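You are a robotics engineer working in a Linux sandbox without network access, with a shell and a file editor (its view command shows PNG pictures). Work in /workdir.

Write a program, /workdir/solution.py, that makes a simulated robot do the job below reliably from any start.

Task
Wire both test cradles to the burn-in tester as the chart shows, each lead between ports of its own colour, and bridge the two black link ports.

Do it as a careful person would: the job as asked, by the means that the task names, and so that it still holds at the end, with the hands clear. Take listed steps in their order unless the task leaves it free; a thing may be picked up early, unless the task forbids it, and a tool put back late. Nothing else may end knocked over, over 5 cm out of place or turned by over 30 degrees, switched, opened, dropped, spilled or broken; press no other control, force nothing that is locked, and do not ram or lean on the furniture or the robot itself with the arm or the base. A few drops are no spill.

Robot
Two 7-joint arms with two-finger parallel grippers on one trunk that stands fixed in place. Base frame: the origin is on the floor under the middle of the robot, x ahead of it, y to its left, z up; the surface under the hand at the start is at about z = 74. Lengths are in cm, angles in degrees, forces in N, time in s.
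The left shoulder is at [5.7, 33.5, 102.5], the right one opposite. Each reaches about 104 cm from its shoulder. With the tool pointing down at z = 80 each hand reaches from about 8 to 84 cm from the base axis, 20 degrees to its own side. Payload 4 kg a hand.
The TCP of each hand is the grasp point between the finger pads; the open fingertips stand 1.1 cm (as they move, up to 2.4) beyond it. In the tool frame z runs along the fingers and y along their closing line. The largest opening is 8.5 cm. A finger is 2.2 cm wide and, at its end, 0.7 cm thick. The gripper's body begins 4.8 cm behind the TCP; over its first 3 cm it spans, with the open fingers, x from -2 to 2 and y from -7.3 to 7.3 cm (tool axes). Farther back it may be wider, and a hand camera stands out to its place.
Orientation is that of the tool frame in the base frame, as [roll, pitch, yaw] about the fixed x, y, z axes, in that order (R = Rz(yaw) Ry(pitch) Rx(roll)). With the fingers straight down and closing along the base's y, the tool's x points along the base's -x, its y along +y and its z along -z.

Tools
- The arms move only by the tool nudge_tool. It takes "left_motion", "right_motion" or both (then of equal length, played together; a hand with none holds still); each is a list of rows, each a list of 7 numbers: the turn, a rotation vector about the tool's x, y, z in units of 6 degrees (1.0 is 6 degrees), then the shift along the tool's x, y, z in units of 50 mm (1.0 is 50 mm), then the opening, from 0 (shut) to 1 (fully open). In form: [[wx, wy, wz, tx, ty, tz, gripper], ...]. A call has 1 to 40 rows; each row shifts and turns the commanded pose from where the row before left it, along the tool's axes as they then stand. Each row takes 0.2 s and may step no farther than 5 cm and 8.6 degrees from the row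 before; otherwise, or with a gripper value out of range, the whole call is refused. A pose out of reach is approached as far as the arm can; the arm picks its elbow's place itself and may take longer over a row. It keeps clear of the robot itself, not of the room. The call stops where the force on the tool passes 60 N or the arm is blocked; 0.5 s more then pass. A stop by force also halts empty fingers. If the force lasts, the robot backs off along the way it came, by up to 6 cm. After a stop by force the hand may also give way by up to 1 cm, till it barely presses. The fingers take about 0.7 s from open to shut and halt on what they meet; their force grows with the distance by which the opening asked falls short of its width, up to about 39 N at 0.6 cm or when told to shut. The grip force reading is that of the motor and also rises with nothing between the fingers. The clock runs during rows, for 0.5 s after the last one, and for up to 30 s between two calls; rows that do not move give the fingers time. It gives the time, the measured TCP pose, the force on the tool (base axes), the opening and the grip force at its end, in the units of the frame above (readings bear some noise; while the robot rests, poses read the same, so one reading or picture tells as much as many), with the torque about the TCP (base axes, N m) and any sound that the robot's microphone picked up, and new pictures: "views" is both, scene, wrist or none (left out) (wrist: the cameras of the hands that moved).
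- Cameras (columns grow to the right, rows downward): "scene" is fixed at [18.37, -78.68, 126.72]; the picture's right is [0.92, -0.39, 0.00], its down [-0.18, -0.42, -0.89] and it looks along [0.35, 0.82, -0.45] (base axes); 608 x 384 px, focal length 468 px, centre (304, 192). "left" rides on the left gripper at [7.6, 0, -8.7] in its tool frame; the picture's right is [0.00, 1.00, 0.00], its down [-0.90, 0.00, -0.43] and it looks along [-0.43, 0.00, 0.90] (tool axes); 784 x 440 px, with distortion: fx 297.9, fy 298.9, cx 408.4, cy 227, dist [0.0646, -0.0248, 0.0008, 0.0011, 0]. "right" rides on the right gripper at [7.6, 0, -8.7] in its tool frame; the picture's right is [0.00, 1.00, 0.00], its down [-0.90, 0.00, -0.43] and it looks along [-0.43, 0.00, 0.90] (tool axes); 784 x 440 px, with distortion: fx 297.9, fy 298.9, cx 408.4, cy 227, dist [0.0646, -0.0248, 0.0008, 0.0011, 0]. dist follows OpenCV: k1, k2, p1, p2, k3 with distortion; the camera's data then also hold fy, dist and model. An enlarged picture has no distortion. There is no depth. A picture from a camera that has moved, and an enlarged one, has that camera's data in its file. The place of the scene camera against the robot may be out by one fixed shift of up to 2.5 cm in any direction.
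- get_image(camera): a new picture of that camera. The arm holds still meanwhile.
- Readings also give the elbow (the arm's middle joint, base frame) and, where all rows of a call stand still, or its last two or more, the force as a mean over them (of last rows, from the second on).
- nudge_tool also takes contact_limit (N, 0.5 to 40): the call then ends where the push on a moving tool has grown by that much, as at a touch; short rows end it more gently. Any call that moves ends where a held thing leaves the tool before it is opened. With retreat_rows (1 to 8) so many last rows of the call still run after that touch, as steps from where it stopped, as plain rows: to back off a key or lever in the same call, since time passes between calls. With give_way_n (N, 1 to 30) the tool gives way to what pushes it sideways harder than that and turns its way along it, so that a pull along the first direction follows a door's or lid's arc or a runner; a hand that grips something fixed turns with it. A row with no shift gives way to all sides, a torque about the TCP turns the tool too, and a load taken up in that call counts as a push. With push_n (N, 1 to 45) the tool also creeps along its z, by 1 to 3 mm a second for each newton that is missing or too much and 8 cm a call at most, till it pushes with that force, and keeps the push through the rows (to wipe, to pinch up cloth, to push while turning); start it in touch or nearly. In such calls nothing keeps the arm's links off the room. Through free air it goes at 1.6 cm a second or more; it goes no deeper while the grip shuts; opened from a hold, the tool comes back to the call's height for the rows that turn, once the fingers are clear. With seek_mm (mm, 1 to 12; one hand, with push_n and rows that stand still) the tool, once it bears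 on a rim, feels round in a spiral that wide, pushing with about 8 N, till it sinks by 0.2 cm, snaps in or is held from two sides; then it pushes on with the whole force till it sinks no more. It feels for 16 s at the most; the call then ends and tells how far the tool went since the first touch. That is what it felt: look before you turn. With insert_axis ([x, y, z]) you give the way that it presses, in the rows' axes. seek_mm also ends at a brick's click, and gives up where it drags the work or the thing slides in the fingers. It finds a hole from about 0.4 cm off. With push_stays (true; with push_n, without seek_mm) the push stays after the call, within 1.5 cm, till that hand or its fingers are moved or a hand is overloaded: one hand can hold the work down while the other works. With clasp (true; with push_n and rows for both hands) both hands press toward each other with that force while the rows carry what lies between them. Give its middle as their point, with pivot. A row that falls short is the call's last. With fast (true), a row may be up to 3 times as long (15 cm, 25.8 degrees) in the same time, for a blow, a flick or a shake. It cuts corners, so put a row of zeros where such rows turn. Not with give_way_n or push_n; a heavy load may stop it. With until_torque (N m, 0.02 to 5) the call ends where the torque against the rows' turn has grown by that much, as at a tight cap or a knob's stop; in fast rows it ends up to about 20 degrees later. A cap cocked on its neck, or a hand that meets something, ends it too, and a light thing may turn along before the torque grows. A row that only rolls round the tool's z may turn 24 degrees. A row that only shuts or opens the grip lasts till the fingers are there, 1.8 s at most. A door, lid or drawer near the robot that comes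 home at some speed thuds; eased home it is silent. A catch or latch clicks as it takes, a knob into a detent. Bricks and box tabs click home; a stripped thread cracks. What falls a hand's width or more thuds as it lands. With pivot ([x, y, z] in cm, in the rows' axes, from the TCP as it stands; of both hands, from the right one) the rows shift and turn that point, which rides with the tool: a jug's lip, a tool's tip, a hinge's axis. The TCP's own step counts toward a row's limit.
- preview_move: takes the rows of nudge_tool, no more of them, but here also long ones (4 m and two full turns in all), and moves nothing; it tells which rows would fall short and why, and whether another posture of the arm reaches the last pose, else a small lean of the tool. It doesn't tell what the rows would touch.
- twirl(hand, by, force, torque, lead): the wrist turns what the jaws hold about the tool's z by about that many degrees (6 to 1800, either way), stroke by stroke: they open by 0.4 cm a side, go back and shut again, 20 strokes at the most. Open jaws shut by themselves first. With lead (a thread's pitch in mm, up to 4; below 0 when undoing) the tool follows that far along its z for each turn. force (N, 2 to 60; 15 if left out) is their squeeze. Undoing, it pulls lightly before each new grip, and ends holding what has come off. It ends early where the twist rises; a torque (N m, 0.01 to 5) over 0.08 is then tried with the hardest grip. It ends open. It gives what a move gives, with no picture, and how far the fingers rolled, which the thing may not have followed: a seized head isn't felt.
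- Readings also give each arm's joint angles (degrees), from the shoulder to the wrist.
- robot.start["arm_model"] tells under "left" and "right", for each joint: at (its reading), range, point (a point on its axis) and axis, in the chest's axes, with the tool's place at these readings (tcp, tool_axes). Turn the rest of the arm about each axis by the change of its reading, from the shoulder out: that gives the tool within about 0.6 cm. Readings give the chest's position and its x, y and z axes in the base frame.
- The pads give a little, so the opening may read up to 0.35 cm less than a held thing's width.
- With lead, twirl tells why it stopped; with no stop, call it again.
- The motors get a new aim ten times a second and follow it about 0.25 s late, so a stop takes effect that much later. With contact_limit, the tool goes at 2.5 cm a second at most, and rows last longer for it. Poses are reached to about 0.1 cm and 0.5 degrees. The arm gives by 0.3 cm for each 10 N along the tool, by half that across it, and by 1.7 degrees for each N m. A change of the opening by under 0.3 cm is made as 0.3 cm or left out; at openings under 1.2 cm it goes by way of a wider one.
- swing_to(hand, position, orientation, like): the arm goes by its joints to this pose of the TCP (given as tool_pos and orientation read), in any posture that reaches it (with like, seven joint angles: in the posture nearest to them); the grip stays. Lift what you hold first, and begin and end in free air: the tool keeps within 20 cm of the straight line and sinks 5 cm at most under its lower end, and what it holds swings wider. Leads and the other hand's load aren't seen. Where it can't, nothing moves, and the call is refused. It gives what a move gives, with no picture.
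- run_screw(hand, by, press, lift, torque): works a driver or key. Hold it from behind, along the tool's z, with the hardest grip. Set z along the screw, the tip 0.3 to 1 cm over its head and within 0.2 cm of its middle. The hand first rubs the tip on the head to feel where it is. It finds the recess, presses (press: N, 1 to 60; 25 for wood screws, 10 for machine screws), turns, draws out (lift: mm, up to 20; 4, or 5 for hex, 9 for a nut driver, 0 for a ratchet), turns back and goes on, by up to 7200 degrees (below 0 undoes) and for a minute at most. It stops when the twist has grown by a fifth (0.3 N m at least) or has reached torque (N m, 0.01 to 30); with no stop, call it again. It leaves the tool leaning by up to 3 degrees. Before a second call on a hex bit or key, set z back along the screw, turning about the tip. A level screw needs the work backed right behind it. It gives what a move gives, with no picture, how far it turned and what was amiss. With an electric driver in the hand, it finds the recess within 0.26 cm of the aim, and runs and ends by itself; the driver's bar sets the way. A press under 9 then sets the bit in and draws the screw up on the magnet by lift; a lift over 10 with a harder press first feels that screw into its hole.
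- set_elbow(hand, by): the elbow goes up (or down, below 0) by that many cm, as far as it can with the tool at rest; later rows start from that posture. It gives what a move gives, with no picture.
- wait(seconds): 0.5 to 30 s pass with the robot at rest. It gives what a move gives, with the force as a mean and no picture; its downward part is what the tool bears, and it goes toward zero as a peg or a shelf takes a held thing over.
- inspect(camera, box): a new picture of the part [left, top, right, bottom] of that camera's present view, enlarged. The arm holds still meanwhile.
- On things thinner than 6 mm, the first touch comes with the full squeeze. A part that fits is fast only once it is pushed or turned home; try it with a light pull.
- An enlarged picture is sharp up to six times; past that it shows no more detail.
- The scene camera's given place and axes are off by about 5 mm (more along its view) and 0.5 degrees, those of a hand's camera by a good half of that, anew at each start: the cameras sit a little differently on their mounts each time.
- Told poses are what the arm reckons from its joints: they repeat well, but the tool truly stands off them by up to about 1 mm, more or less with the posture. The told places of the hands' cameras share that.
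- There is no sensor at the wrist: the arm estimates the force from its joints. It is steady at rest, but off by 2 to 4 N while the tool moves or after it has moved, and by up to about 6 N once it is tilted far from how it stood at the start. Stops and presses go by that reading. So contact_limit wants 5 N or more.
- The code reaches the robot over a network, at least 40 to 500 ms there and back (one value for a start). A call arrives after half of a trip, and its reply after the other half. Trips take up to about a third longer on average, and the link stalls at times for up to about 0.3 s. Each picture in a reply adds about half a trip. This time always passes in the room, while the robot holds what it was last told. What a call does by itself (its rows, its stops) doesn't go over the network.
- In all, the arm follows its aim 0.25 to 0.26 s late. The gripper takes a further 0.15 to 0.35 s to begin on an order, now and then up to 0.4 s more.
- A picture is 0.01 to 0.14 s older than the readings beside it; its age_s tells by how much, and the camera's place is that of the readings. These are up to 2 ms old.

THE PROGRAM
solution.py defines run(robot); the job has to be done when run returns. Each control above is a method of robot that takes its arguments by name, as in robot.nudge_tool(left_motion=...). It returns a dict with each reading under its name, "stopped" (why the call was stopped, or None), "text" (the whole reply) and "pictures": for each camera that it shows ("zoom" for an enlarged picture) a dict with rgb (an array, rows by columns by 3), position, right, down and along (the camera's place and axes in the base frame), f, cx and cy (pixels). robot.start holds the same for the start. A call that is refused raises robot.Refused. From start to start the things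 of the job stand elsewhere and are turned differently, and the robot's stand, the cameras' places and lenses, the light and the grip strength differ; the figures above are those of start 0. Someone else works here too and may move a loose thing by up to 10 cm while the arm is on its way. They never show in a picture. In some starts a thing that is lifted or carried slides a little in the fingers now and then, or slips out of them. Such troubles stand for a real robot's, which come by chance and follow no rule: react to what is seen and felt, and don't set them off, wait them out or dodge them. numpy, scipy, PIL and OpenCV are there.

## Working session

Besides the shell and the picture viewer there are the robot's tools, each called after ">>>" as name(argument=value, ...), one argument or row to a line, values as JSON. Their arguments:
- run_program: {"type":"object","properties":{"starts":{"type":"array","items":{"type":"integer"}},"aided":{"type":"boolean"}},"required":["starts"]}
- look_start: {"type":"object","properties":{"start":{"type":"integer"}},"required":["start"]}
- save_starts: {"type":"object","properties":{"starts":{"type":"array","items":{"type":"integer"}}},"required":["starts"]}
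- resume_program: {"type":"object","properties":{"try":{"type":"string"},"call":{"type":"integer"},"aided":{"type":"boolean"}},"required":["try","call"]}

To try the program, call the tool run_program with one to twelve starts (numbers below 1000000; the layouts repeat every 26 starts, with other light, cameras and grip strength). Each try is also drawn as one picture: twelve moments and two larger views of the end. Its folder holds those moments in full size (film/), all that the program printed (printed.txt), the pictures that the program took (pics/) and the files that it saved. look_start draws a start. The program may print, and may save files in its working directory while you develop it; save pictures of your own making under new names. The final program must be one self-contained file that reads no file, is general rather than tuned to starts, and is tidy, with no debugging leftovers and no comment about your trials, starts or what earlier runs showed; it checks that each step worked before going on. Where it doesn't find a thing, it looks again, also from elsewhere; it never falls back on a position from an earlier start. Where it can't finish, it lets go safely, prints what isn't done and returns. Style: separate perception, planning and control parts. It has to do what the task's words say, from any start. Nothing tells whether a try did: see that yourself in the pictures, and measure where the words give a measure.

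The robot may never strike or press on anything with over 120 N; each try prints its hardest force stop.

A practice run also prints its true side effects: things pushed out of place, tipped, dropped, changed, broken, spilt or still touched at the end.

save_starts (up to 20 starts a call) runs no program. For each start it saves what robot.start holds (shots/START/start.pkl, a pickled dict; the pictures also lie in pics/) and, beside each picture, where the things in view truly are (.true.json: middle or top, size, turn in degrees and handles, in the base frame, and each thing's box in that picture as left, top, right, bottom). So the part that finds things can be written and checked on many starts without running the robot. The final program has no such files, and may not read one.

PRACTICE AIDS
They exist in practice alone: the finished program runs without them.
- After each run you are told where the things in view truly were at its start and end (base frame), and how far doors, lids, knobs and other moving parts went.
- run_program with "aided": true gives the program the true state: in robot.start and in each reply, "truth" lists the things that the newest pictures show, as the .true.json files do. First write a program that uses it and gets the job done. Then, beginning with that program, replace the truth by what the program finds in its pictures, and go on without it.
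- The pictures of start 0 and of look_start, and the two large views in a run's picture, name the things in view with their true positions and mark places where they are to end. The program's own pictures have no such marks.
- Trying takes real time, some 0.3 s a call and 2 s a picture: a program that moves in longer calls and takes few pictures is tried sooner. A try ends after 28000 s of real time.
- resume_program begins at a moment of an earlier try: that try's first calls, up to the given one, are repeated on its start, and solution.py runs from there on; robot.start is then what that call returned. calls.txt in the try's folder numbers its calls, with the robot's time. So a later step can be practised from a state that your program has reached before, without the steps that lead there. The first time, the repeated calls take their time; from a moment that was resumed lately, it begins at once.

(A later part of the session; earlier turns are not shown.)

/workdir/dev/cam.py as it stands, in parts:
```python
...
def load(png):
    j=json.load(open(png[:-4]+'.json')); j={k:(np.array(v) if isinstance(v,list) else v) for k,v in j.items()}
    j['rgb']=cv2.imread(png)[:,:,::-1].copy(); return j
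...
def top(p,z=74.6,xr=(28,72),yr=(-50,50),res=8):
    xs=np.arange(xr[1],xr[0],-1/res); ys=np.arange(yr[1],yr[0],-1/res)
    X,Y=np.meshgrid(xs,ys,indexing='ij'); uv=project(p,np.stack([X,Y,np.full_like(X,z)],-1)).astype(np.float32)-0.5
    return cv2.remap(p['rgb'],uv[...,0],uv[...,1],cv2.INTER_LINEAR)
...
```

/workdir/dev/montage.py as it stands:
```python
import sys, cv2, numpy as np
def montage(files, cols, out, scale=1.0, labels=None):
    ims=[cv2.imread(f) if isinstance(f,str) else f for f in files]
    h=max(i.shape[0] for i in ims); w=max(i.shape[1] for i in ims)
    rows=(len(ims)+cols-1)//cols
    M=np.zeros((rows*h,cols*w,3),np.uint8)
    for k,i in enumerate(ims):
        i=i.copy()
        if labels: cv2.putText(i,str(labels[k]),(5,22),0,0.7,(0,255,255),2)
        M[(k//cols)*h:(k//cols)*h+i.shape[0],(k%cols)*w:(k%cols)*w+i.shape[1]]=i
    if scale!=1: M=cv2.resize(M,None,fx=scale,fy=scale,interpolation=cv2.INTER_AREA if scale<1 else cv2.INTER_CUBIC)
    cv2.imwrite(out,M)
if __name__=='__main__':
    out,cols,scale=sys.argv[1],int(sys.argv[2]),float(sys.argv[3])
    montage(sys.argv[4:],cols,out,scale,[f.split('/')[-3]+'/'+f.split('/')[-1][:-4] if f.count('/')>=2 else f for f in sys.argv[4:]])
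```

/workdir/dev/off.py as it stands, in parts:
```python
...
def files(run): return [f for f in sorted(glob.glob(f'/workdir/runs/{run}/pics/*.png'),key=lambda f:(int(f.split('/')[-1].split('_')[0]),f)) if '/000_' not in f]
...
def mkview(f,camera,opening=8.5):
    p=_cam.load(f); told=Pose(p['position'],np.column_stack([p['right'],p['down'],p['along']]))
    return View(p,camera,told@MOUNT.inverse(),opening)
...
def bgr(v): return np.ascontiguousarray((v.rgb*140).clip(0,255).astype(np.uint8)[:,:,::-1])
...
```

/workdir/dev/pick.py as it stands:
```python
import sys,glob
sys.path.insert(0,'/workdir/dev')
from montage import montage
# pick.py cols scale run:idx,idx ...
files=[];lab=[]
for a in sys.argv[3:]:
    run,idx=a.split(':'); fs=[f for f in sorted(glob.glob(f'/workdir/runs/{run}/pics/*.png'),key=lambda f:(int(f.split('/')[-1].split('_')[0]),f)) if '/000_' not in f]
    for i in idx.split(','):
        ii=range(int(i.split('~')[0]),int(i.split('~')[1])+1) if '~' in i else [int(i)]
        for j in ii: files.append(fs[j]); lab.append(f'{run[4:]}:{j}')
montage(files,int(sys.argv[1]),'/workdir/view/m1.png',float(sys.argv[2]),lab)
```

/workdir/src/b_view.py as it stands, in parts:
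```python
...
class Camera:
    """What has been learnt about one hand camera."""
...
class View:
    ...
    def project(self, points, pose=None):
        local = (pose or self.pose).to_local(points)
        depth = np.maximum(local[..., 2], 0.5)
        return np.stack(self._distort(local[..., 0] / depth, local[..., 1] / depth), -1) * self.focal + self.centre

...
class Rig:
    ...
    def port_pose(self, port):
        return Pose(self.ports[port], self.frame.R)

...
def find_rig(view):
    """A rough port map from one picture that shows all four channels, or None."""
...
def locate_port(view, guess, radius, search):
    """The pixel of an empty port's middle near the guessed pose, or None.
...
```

View /workdir/start0/pics/000_scene.png

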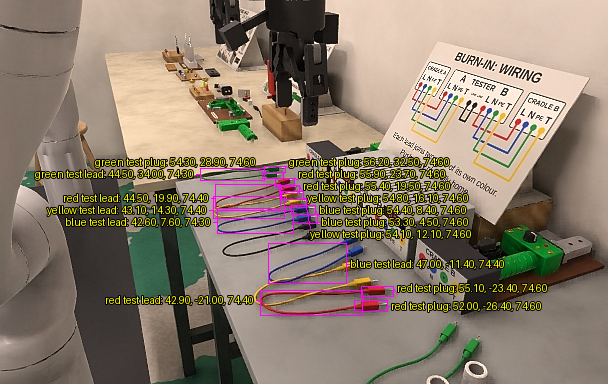

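```bash
cd /workdir; python dev/pick.py 2 1 006_start0:0,8,9,19 006_start20:8,19; cat shots/0/pics/000_left.true.json | head -c 2500; ls runs/005_start0; tail -c 1500 runs/005_start0/printed.txt
```

```text
{"time_s": 0.0, "things": [{"name": "red test lead", "centre": [44.5, 19.9, 74.4], "corners": [[52.7, 19.1, 74.6], [53.2, 23.2, 74.6], [37.0, 19.8, 74.2], [37.8, 17.2, 74.2]], "top_z": 74.7, "box": [392, 96, 438, 211]}, {"name": "red test plug", "centre": [55.9, 23.7, 74.6], "size": [1.3, 1.3, 5.5], "yaw": -80.0, "tilt": 90, "foot_top_z": [74.0, 75.3], "box": [434, 210, 444, 241]}, {"name": "red test plug", "centre": [55.4, 19.5, 74.6], "size": [1.3, 1.3, 5.5], "yaw": -82.0, "tilt": 90, "foot_top_z": [74.0, 75.3], "box": [408, 208, 418, 239]}, {"name": "blue test lead", "centre": [42.6, 7.6, 74.3], "corners": [[51.7, 8.7, 74.6], [35.1, 9.4, 74.2], [34.9, 7.2, 74.2], [50.5, 4.8, 74.6]], "top_z": 74.6, "box": [312, 78, 352, 203]}, {"name": "blue test plug", "centre": [54.4, 8.4, 74.6], "size": [1.3, 1.3, 5.5], "yaw": -96.0, "tilt": 90, "foot_top_z": [74.0, 75.3], "box": [341, 202, 351, 234]}, {"name": "blue test plug", "centre": [53.3, 4.5, 74.6], "size": [1.3, 1.3, 5.5], "yaw": -96.0, "tilt": 90, "foot_top_z": [74.0, 75.3], "box": [315, 194, 325, 227]}, {"name": "green test lead", "centre": [44.5, 34.0, 74.3], "corners": [[53.6, 33.3, 74.6], [37.5, 37.1, 74.2], [36.9, 35.0, 74.2], [51.7, 29.7, 74.6]], "top_z": 74.6, "box": [477, 96, 546, 214]}, {"name": "green test plug", "centre": [56.2, 32.5, 74.6], "size": [1.3, 1.3, 5.5], "yaw": -107.0, "tilt": 90, "foot_top_z": [74.0, 75.3], "box": [486, 213, 502, 243]}, {"name": "green test plug", "centre": [54.3, 28.9, 74.6], "size": [1.3, 1.3, 5.5], "yaw": -107.0, "tilt": 90, "foot_top_z": [74.0, 75.3], "box": [465, 202, 481,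 233]}, {"name": "yellow test lead", "centre": [43.1, 14.3, 74.4], "corners": [[52.1, 16.1, 74.6], [35.6, 15.4, 74.8], [35.6, 13.3, 74.6], [51.3, 12.1, 74.7]], "top_z": 74.8, "box": [358, 85, 398, 204]}, {"name": "yellow test plug", "centre": [54.8, 16.1, 74.6], "size": [1.3, 1.3, 5.5], "yaw": -89.0, "tilt": 90, "foot_top_z": [74.0, 75.3], "box": [388, 203, 398, 235]}, {"name": "yellow test plug", "centre": [54.1, 12.1, 74.6], "size": [1.3, 1.3, 5.5], "yaw": -90.0, "tilt": 90, "foot_top_z": [74.0, 75.3], "box": [363, 199, 373, 232]}, {"name": "red test lead", "centre": [42.9, -21.0, 74.4], "corners": [[52.4, -22.5, 74.6], [36.7, -17.0, 74.5], [35.8, -19.5, 74.6], [49.4, -25.6, 74.6]], "top_z": 74.6, "box": [106, 84, 152, 206]}, {"name": "red test plug", "centre": [55.1, -23.4, 74.6], "size": [1.3, 1.3, 5.5], "yaw": -108.0, "tilt": 90, "foot_top_z": [74.0, 75.3], "box": [137, 205, 151, 237]}, {"ncalls.txt
film
film.png
pics
printed.txt
solution.py
62.77, -22.44, 80.3] [-179.9, -1.1, -179.9] F [-15.9, 0.0, 1.9] [-0.14, 0.3, -0.05] w 1.27 39.1 t 83.7 []
go right [ 63.6 -22.5  80.4] -> [62.77, -22.44, 80.3] [-179.9, -1.1, -179.9] F [-17.8, 0.1, 2.4] [-0.13, 0.27, -0.06] w 1.27 38.3 t 84.9 []
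go right [ 63.7 -22.5  80.4] -> [62.77, -22.44, 80.31] [-179.9, -1.1, -179.9] F [-19.8, 0.4, 2.8] [-0.13, 0.24, -0.08] w 1.27 39.1 t 86.1 []
go right [ 63.8 -22.5  80.4] -> [62.77, -22.44, 80.31] [-179.9, -1.2, -179.9] F [-22.6, -0.4, 3.6] [-0.15, 0.23, -0.07] w 1.27 38.9 t 87.3 []
go right [ 63.9 -22.5  80.4] -> [62.78, -22.44, 80.31] [-179.9, -1.3, -179.9] F [-24.2, -0.2, 3.9] [-0.13, 0.25, -0.06] w 1.27 38.5 t 88.4 []
go right [ 64.  -22.5  80.4] -> [62.79, -22.44, 80.31] [-179.9, -1.5, -179.9] F [-25.7, 0.0, 4.4] [-0.13, 0.29, -0.07] w 1.27 38.6 t 89.6 []
go right [ 64.1 -22.5  80.4] -> [62.79, -22.44, 80.31] [-179.8, -1.6, -179.9] F [-26.6, -1.2, 4.8] [-0.15, 0.32, -0.07] w 1.27 39.0 t 90.8 []
go right [ 63.6 -22.5  80.4] -> [62.79, -22.44, 80.3] [-179.9, -1.3, -179.9] F [-17.4, -0.2, 2.3] [-0.08, 0.43, -0.01] w 1.27 38.6 t 91.6 []
go right [ 63.6 -22.5  80.4] -> [62.79, -22.45, 80.31] [-179.9, -1.4, -179.9] F [-1.4, 0.6, 1.4] [-0.12, -0.14, -0.02] w 2.07 0.0 t 93.9 []
go right [ 63.6 -22.5  86.4] -> [63.57, -22.46, 86.47] [179.9, -0.1, 180.0] F [-0.5, 1.1, 0.7] [-0.31, 0.0, 0.1] w 2.07 0.1 t 95.2 []
go right [ 52. -20.  95.] -> [51.95, -20.0, 95.05] [179.9, 0.2, -179.9] F [1.9, 1.0, 1.7] [-0.01, 0.23, 0.06] w 8.51 0.1 t 97.2 []
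```

View /workdir/view/m1.png

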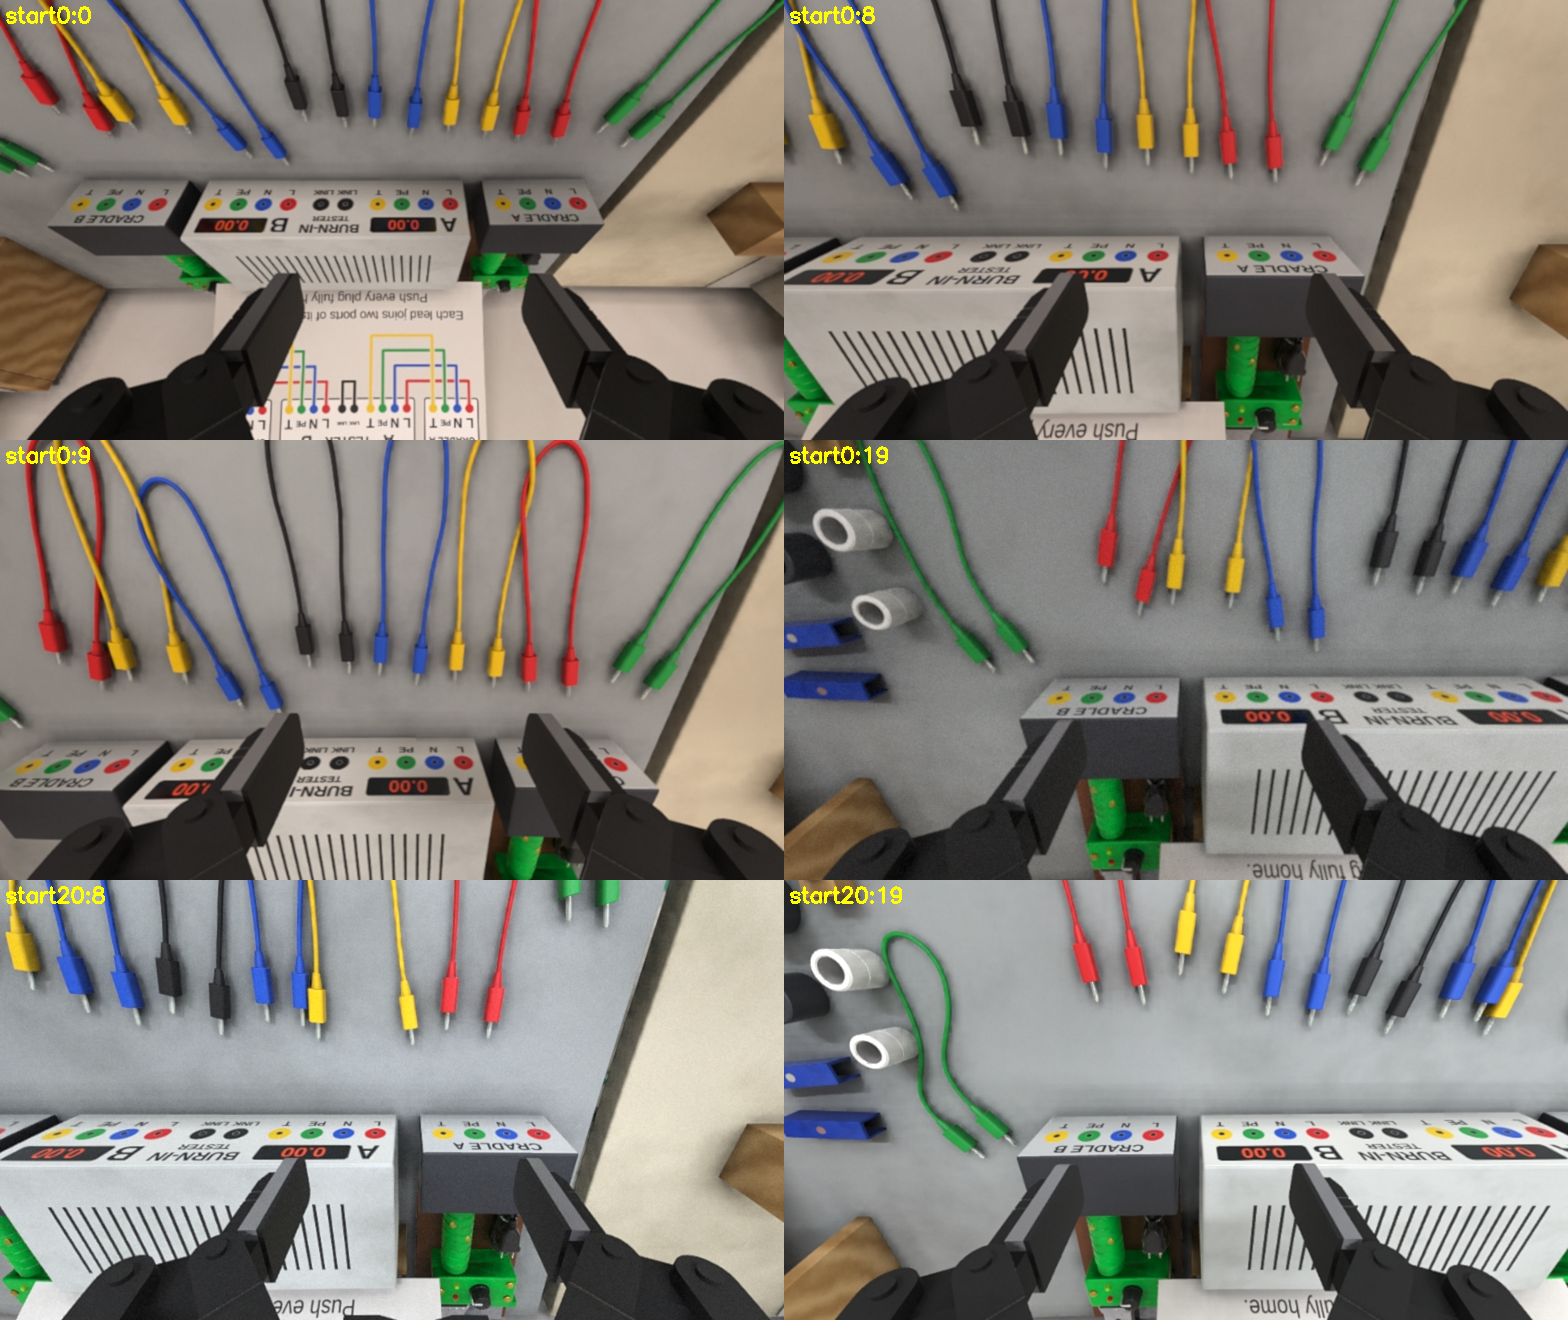

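```bash
cd /workdir; cat > dev/t2.py <<'E'
import sys; sys.path.insert(0,'/workdir/dev')
import cam, cv2, numpy as np
from montage import montage
ims=[]
for s in range(26):
    p=cam.load(f'shots/{s}/pics/000_right.png')
    ims.append(cam.top(p,74.6,(34,78),(-62,-14),5.5)[:,:,::-1].copy())
montage(ims,7,'view/m1.png',1,list(range(26)))
E
python dev/t2.py
```

```text
(no output)
```

View /workdir/view/m1.png

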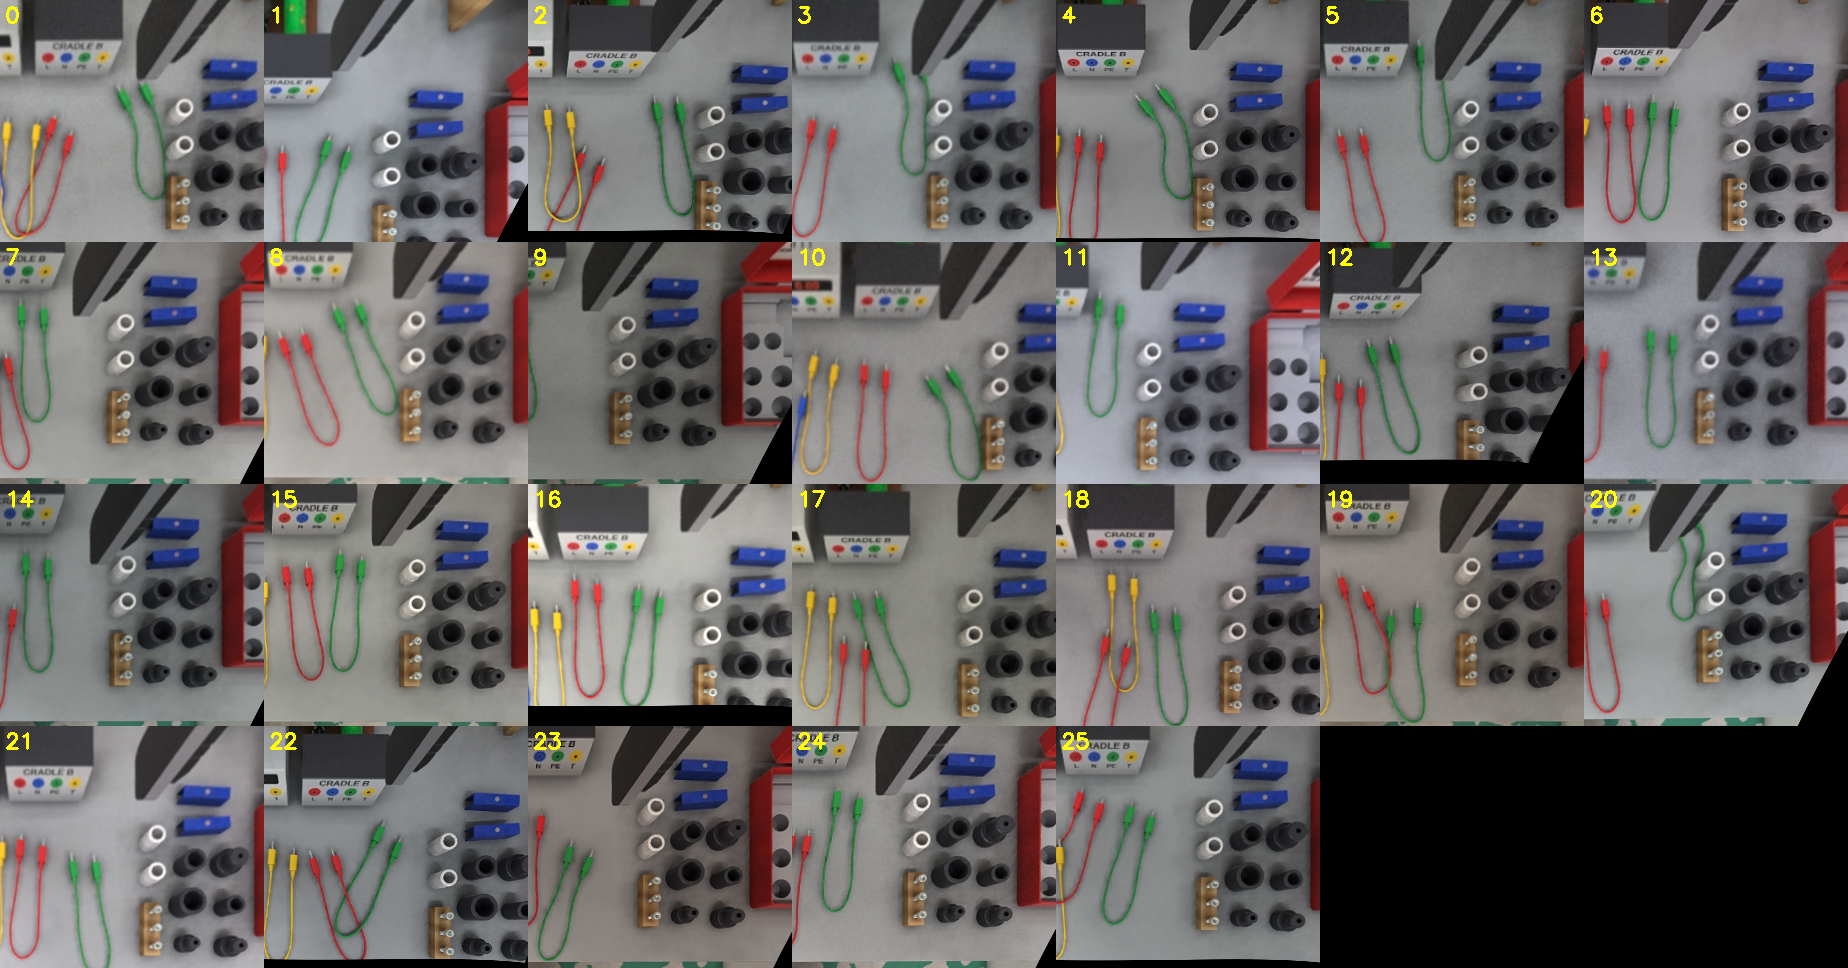

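```bash
cd /workdir; cat > dev/t2.py <<'E'
from off import *
print([min(t['foot_top_z'][0] for t in json.load(open(f'/workdir/shots/{s}/pics/000_left.true.json'))['things'] if 'foot_top_z' in t) for s in range(26)])
F=files('006_start3'); cams={'left':Camera(),'right':Camera()}
rig=find_rig(mkview(F[0],cams['left'])); print(rig.frame.p,rig.yaw)
mkview(F[20],cams['right']); ims=[]
for f in F[12:18]:
    v=mkview(f,cams['right']); im=bgr(v)
    for k in range(18):
        q=v.project(rig.ports[k]); cv2.circle(im,tuple(q.astype(int)),2,(255,0,255),-1)
        r=locate_port(v,rig.port_pose(k),1.25,0.9)
        if r is not None: cv2.circle(im,tuple(r.astype(int)),5,(0,255,255),1)
    ims.append(im)
montage(ims,2,'/workdir/view/m1.png',0.9)
E
cd dev; python t2.py
```

```text
[74.0, 74.0, 74.0, 74.0, 74.0, 74.0, 74.0, 74.0, 74.0, 74.0, 74.0, 74.0, 74.0, 74.0, 73.9, 74.0, 74.0, 74.0, 73.9, 73.9, 74.0, 74.0, 73.9, 74.0, 74.0, 74.0]
[64.88  3.27 74.  ] -0.4792178174747492
```

View /workdir/view/m1.png

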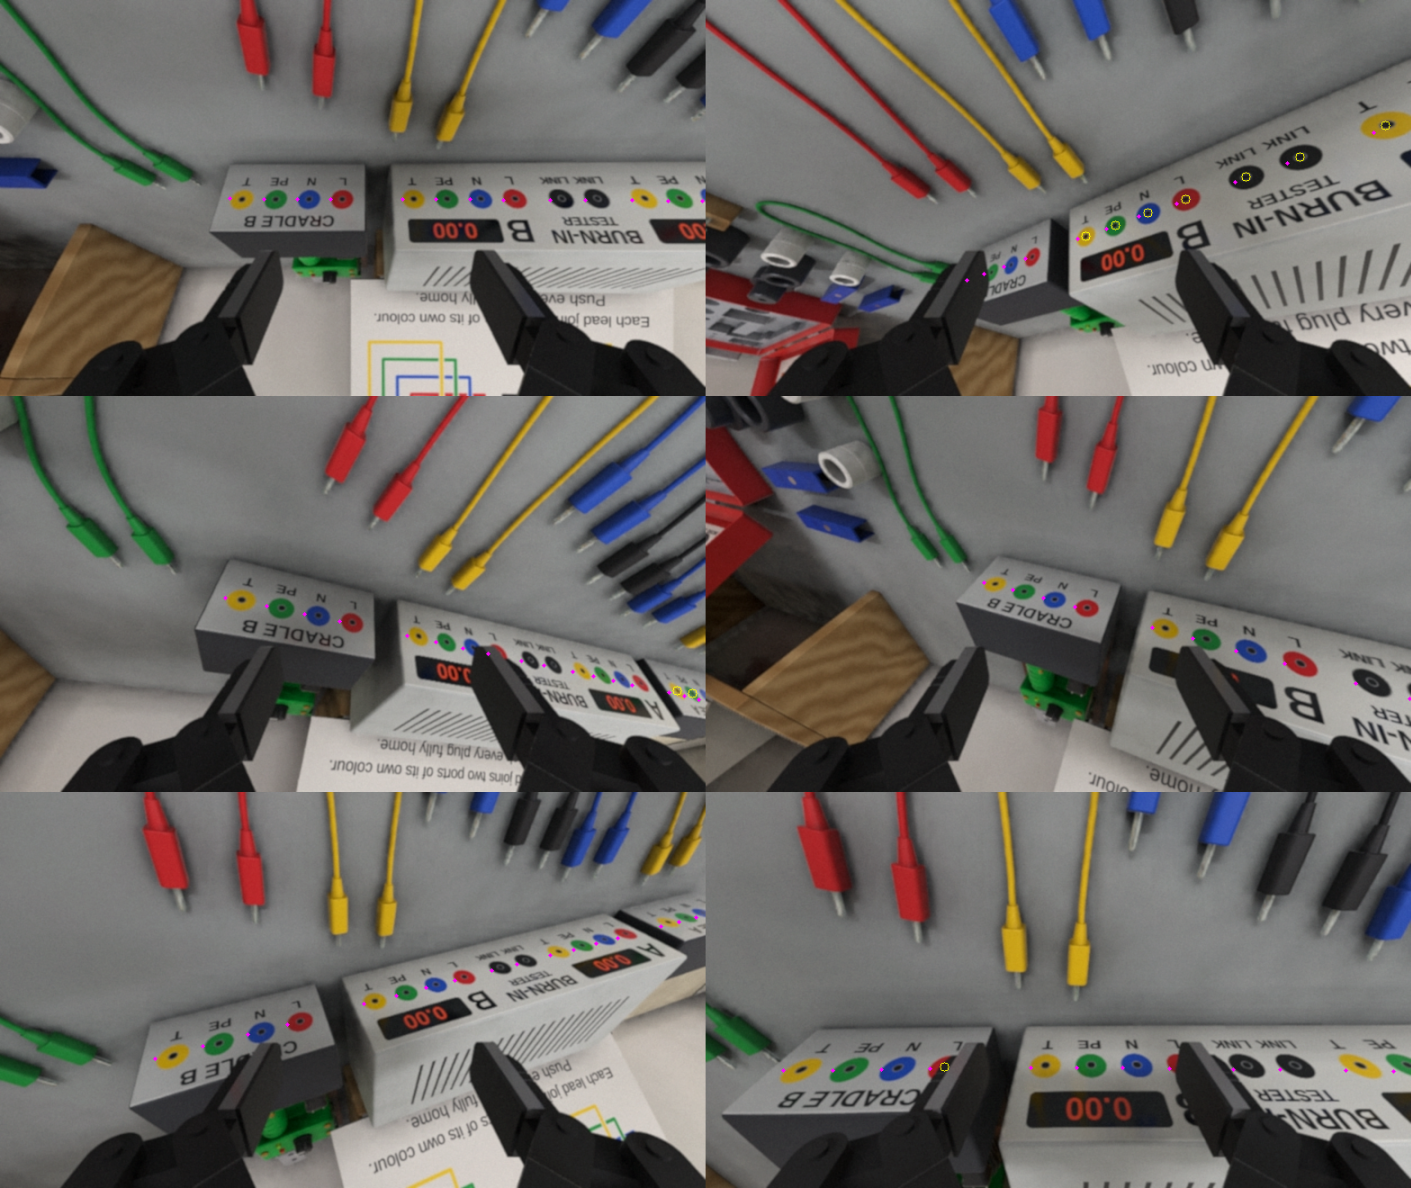

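```bash
cd /workdir; ls runs/005_start0/pics | tr '\n' ' '; grep -n "inspect\|views" runs/005_start0/solution.py | head -20; python dev/pick.py 2 0.9 005_start0:0~3
```

```text
000_left.json 000_left.png 000_right.json 000_right.png 000_scene.json 000_scene.png 001_right.json 001_right.png 008_zoom.json 008_zoom.png 040_zoom.json 040_zoom.png 041_zoom.json 041_zoom.png 098_right.json 098_right.png 098_scene.json 098_scene.png 099_right.json 099_right.png 099_scene.json 099_scene.png 33:    b.go(H,c+[0,0,82],down(yaw),g=0.24,views='wrist')
43:    robot.inspect(camera='right',box=[330,220,490,380])
47:    robot.inspect(camera='right',box=[330,220,490,380])
48:    robot.inspect(camera='scene',box=[340,220,460,320])
55:    b.by(H,[0,0,6],step=1.5,views='both')
56:    b.go(H,[52,-20,95],g=1,views='both')
```

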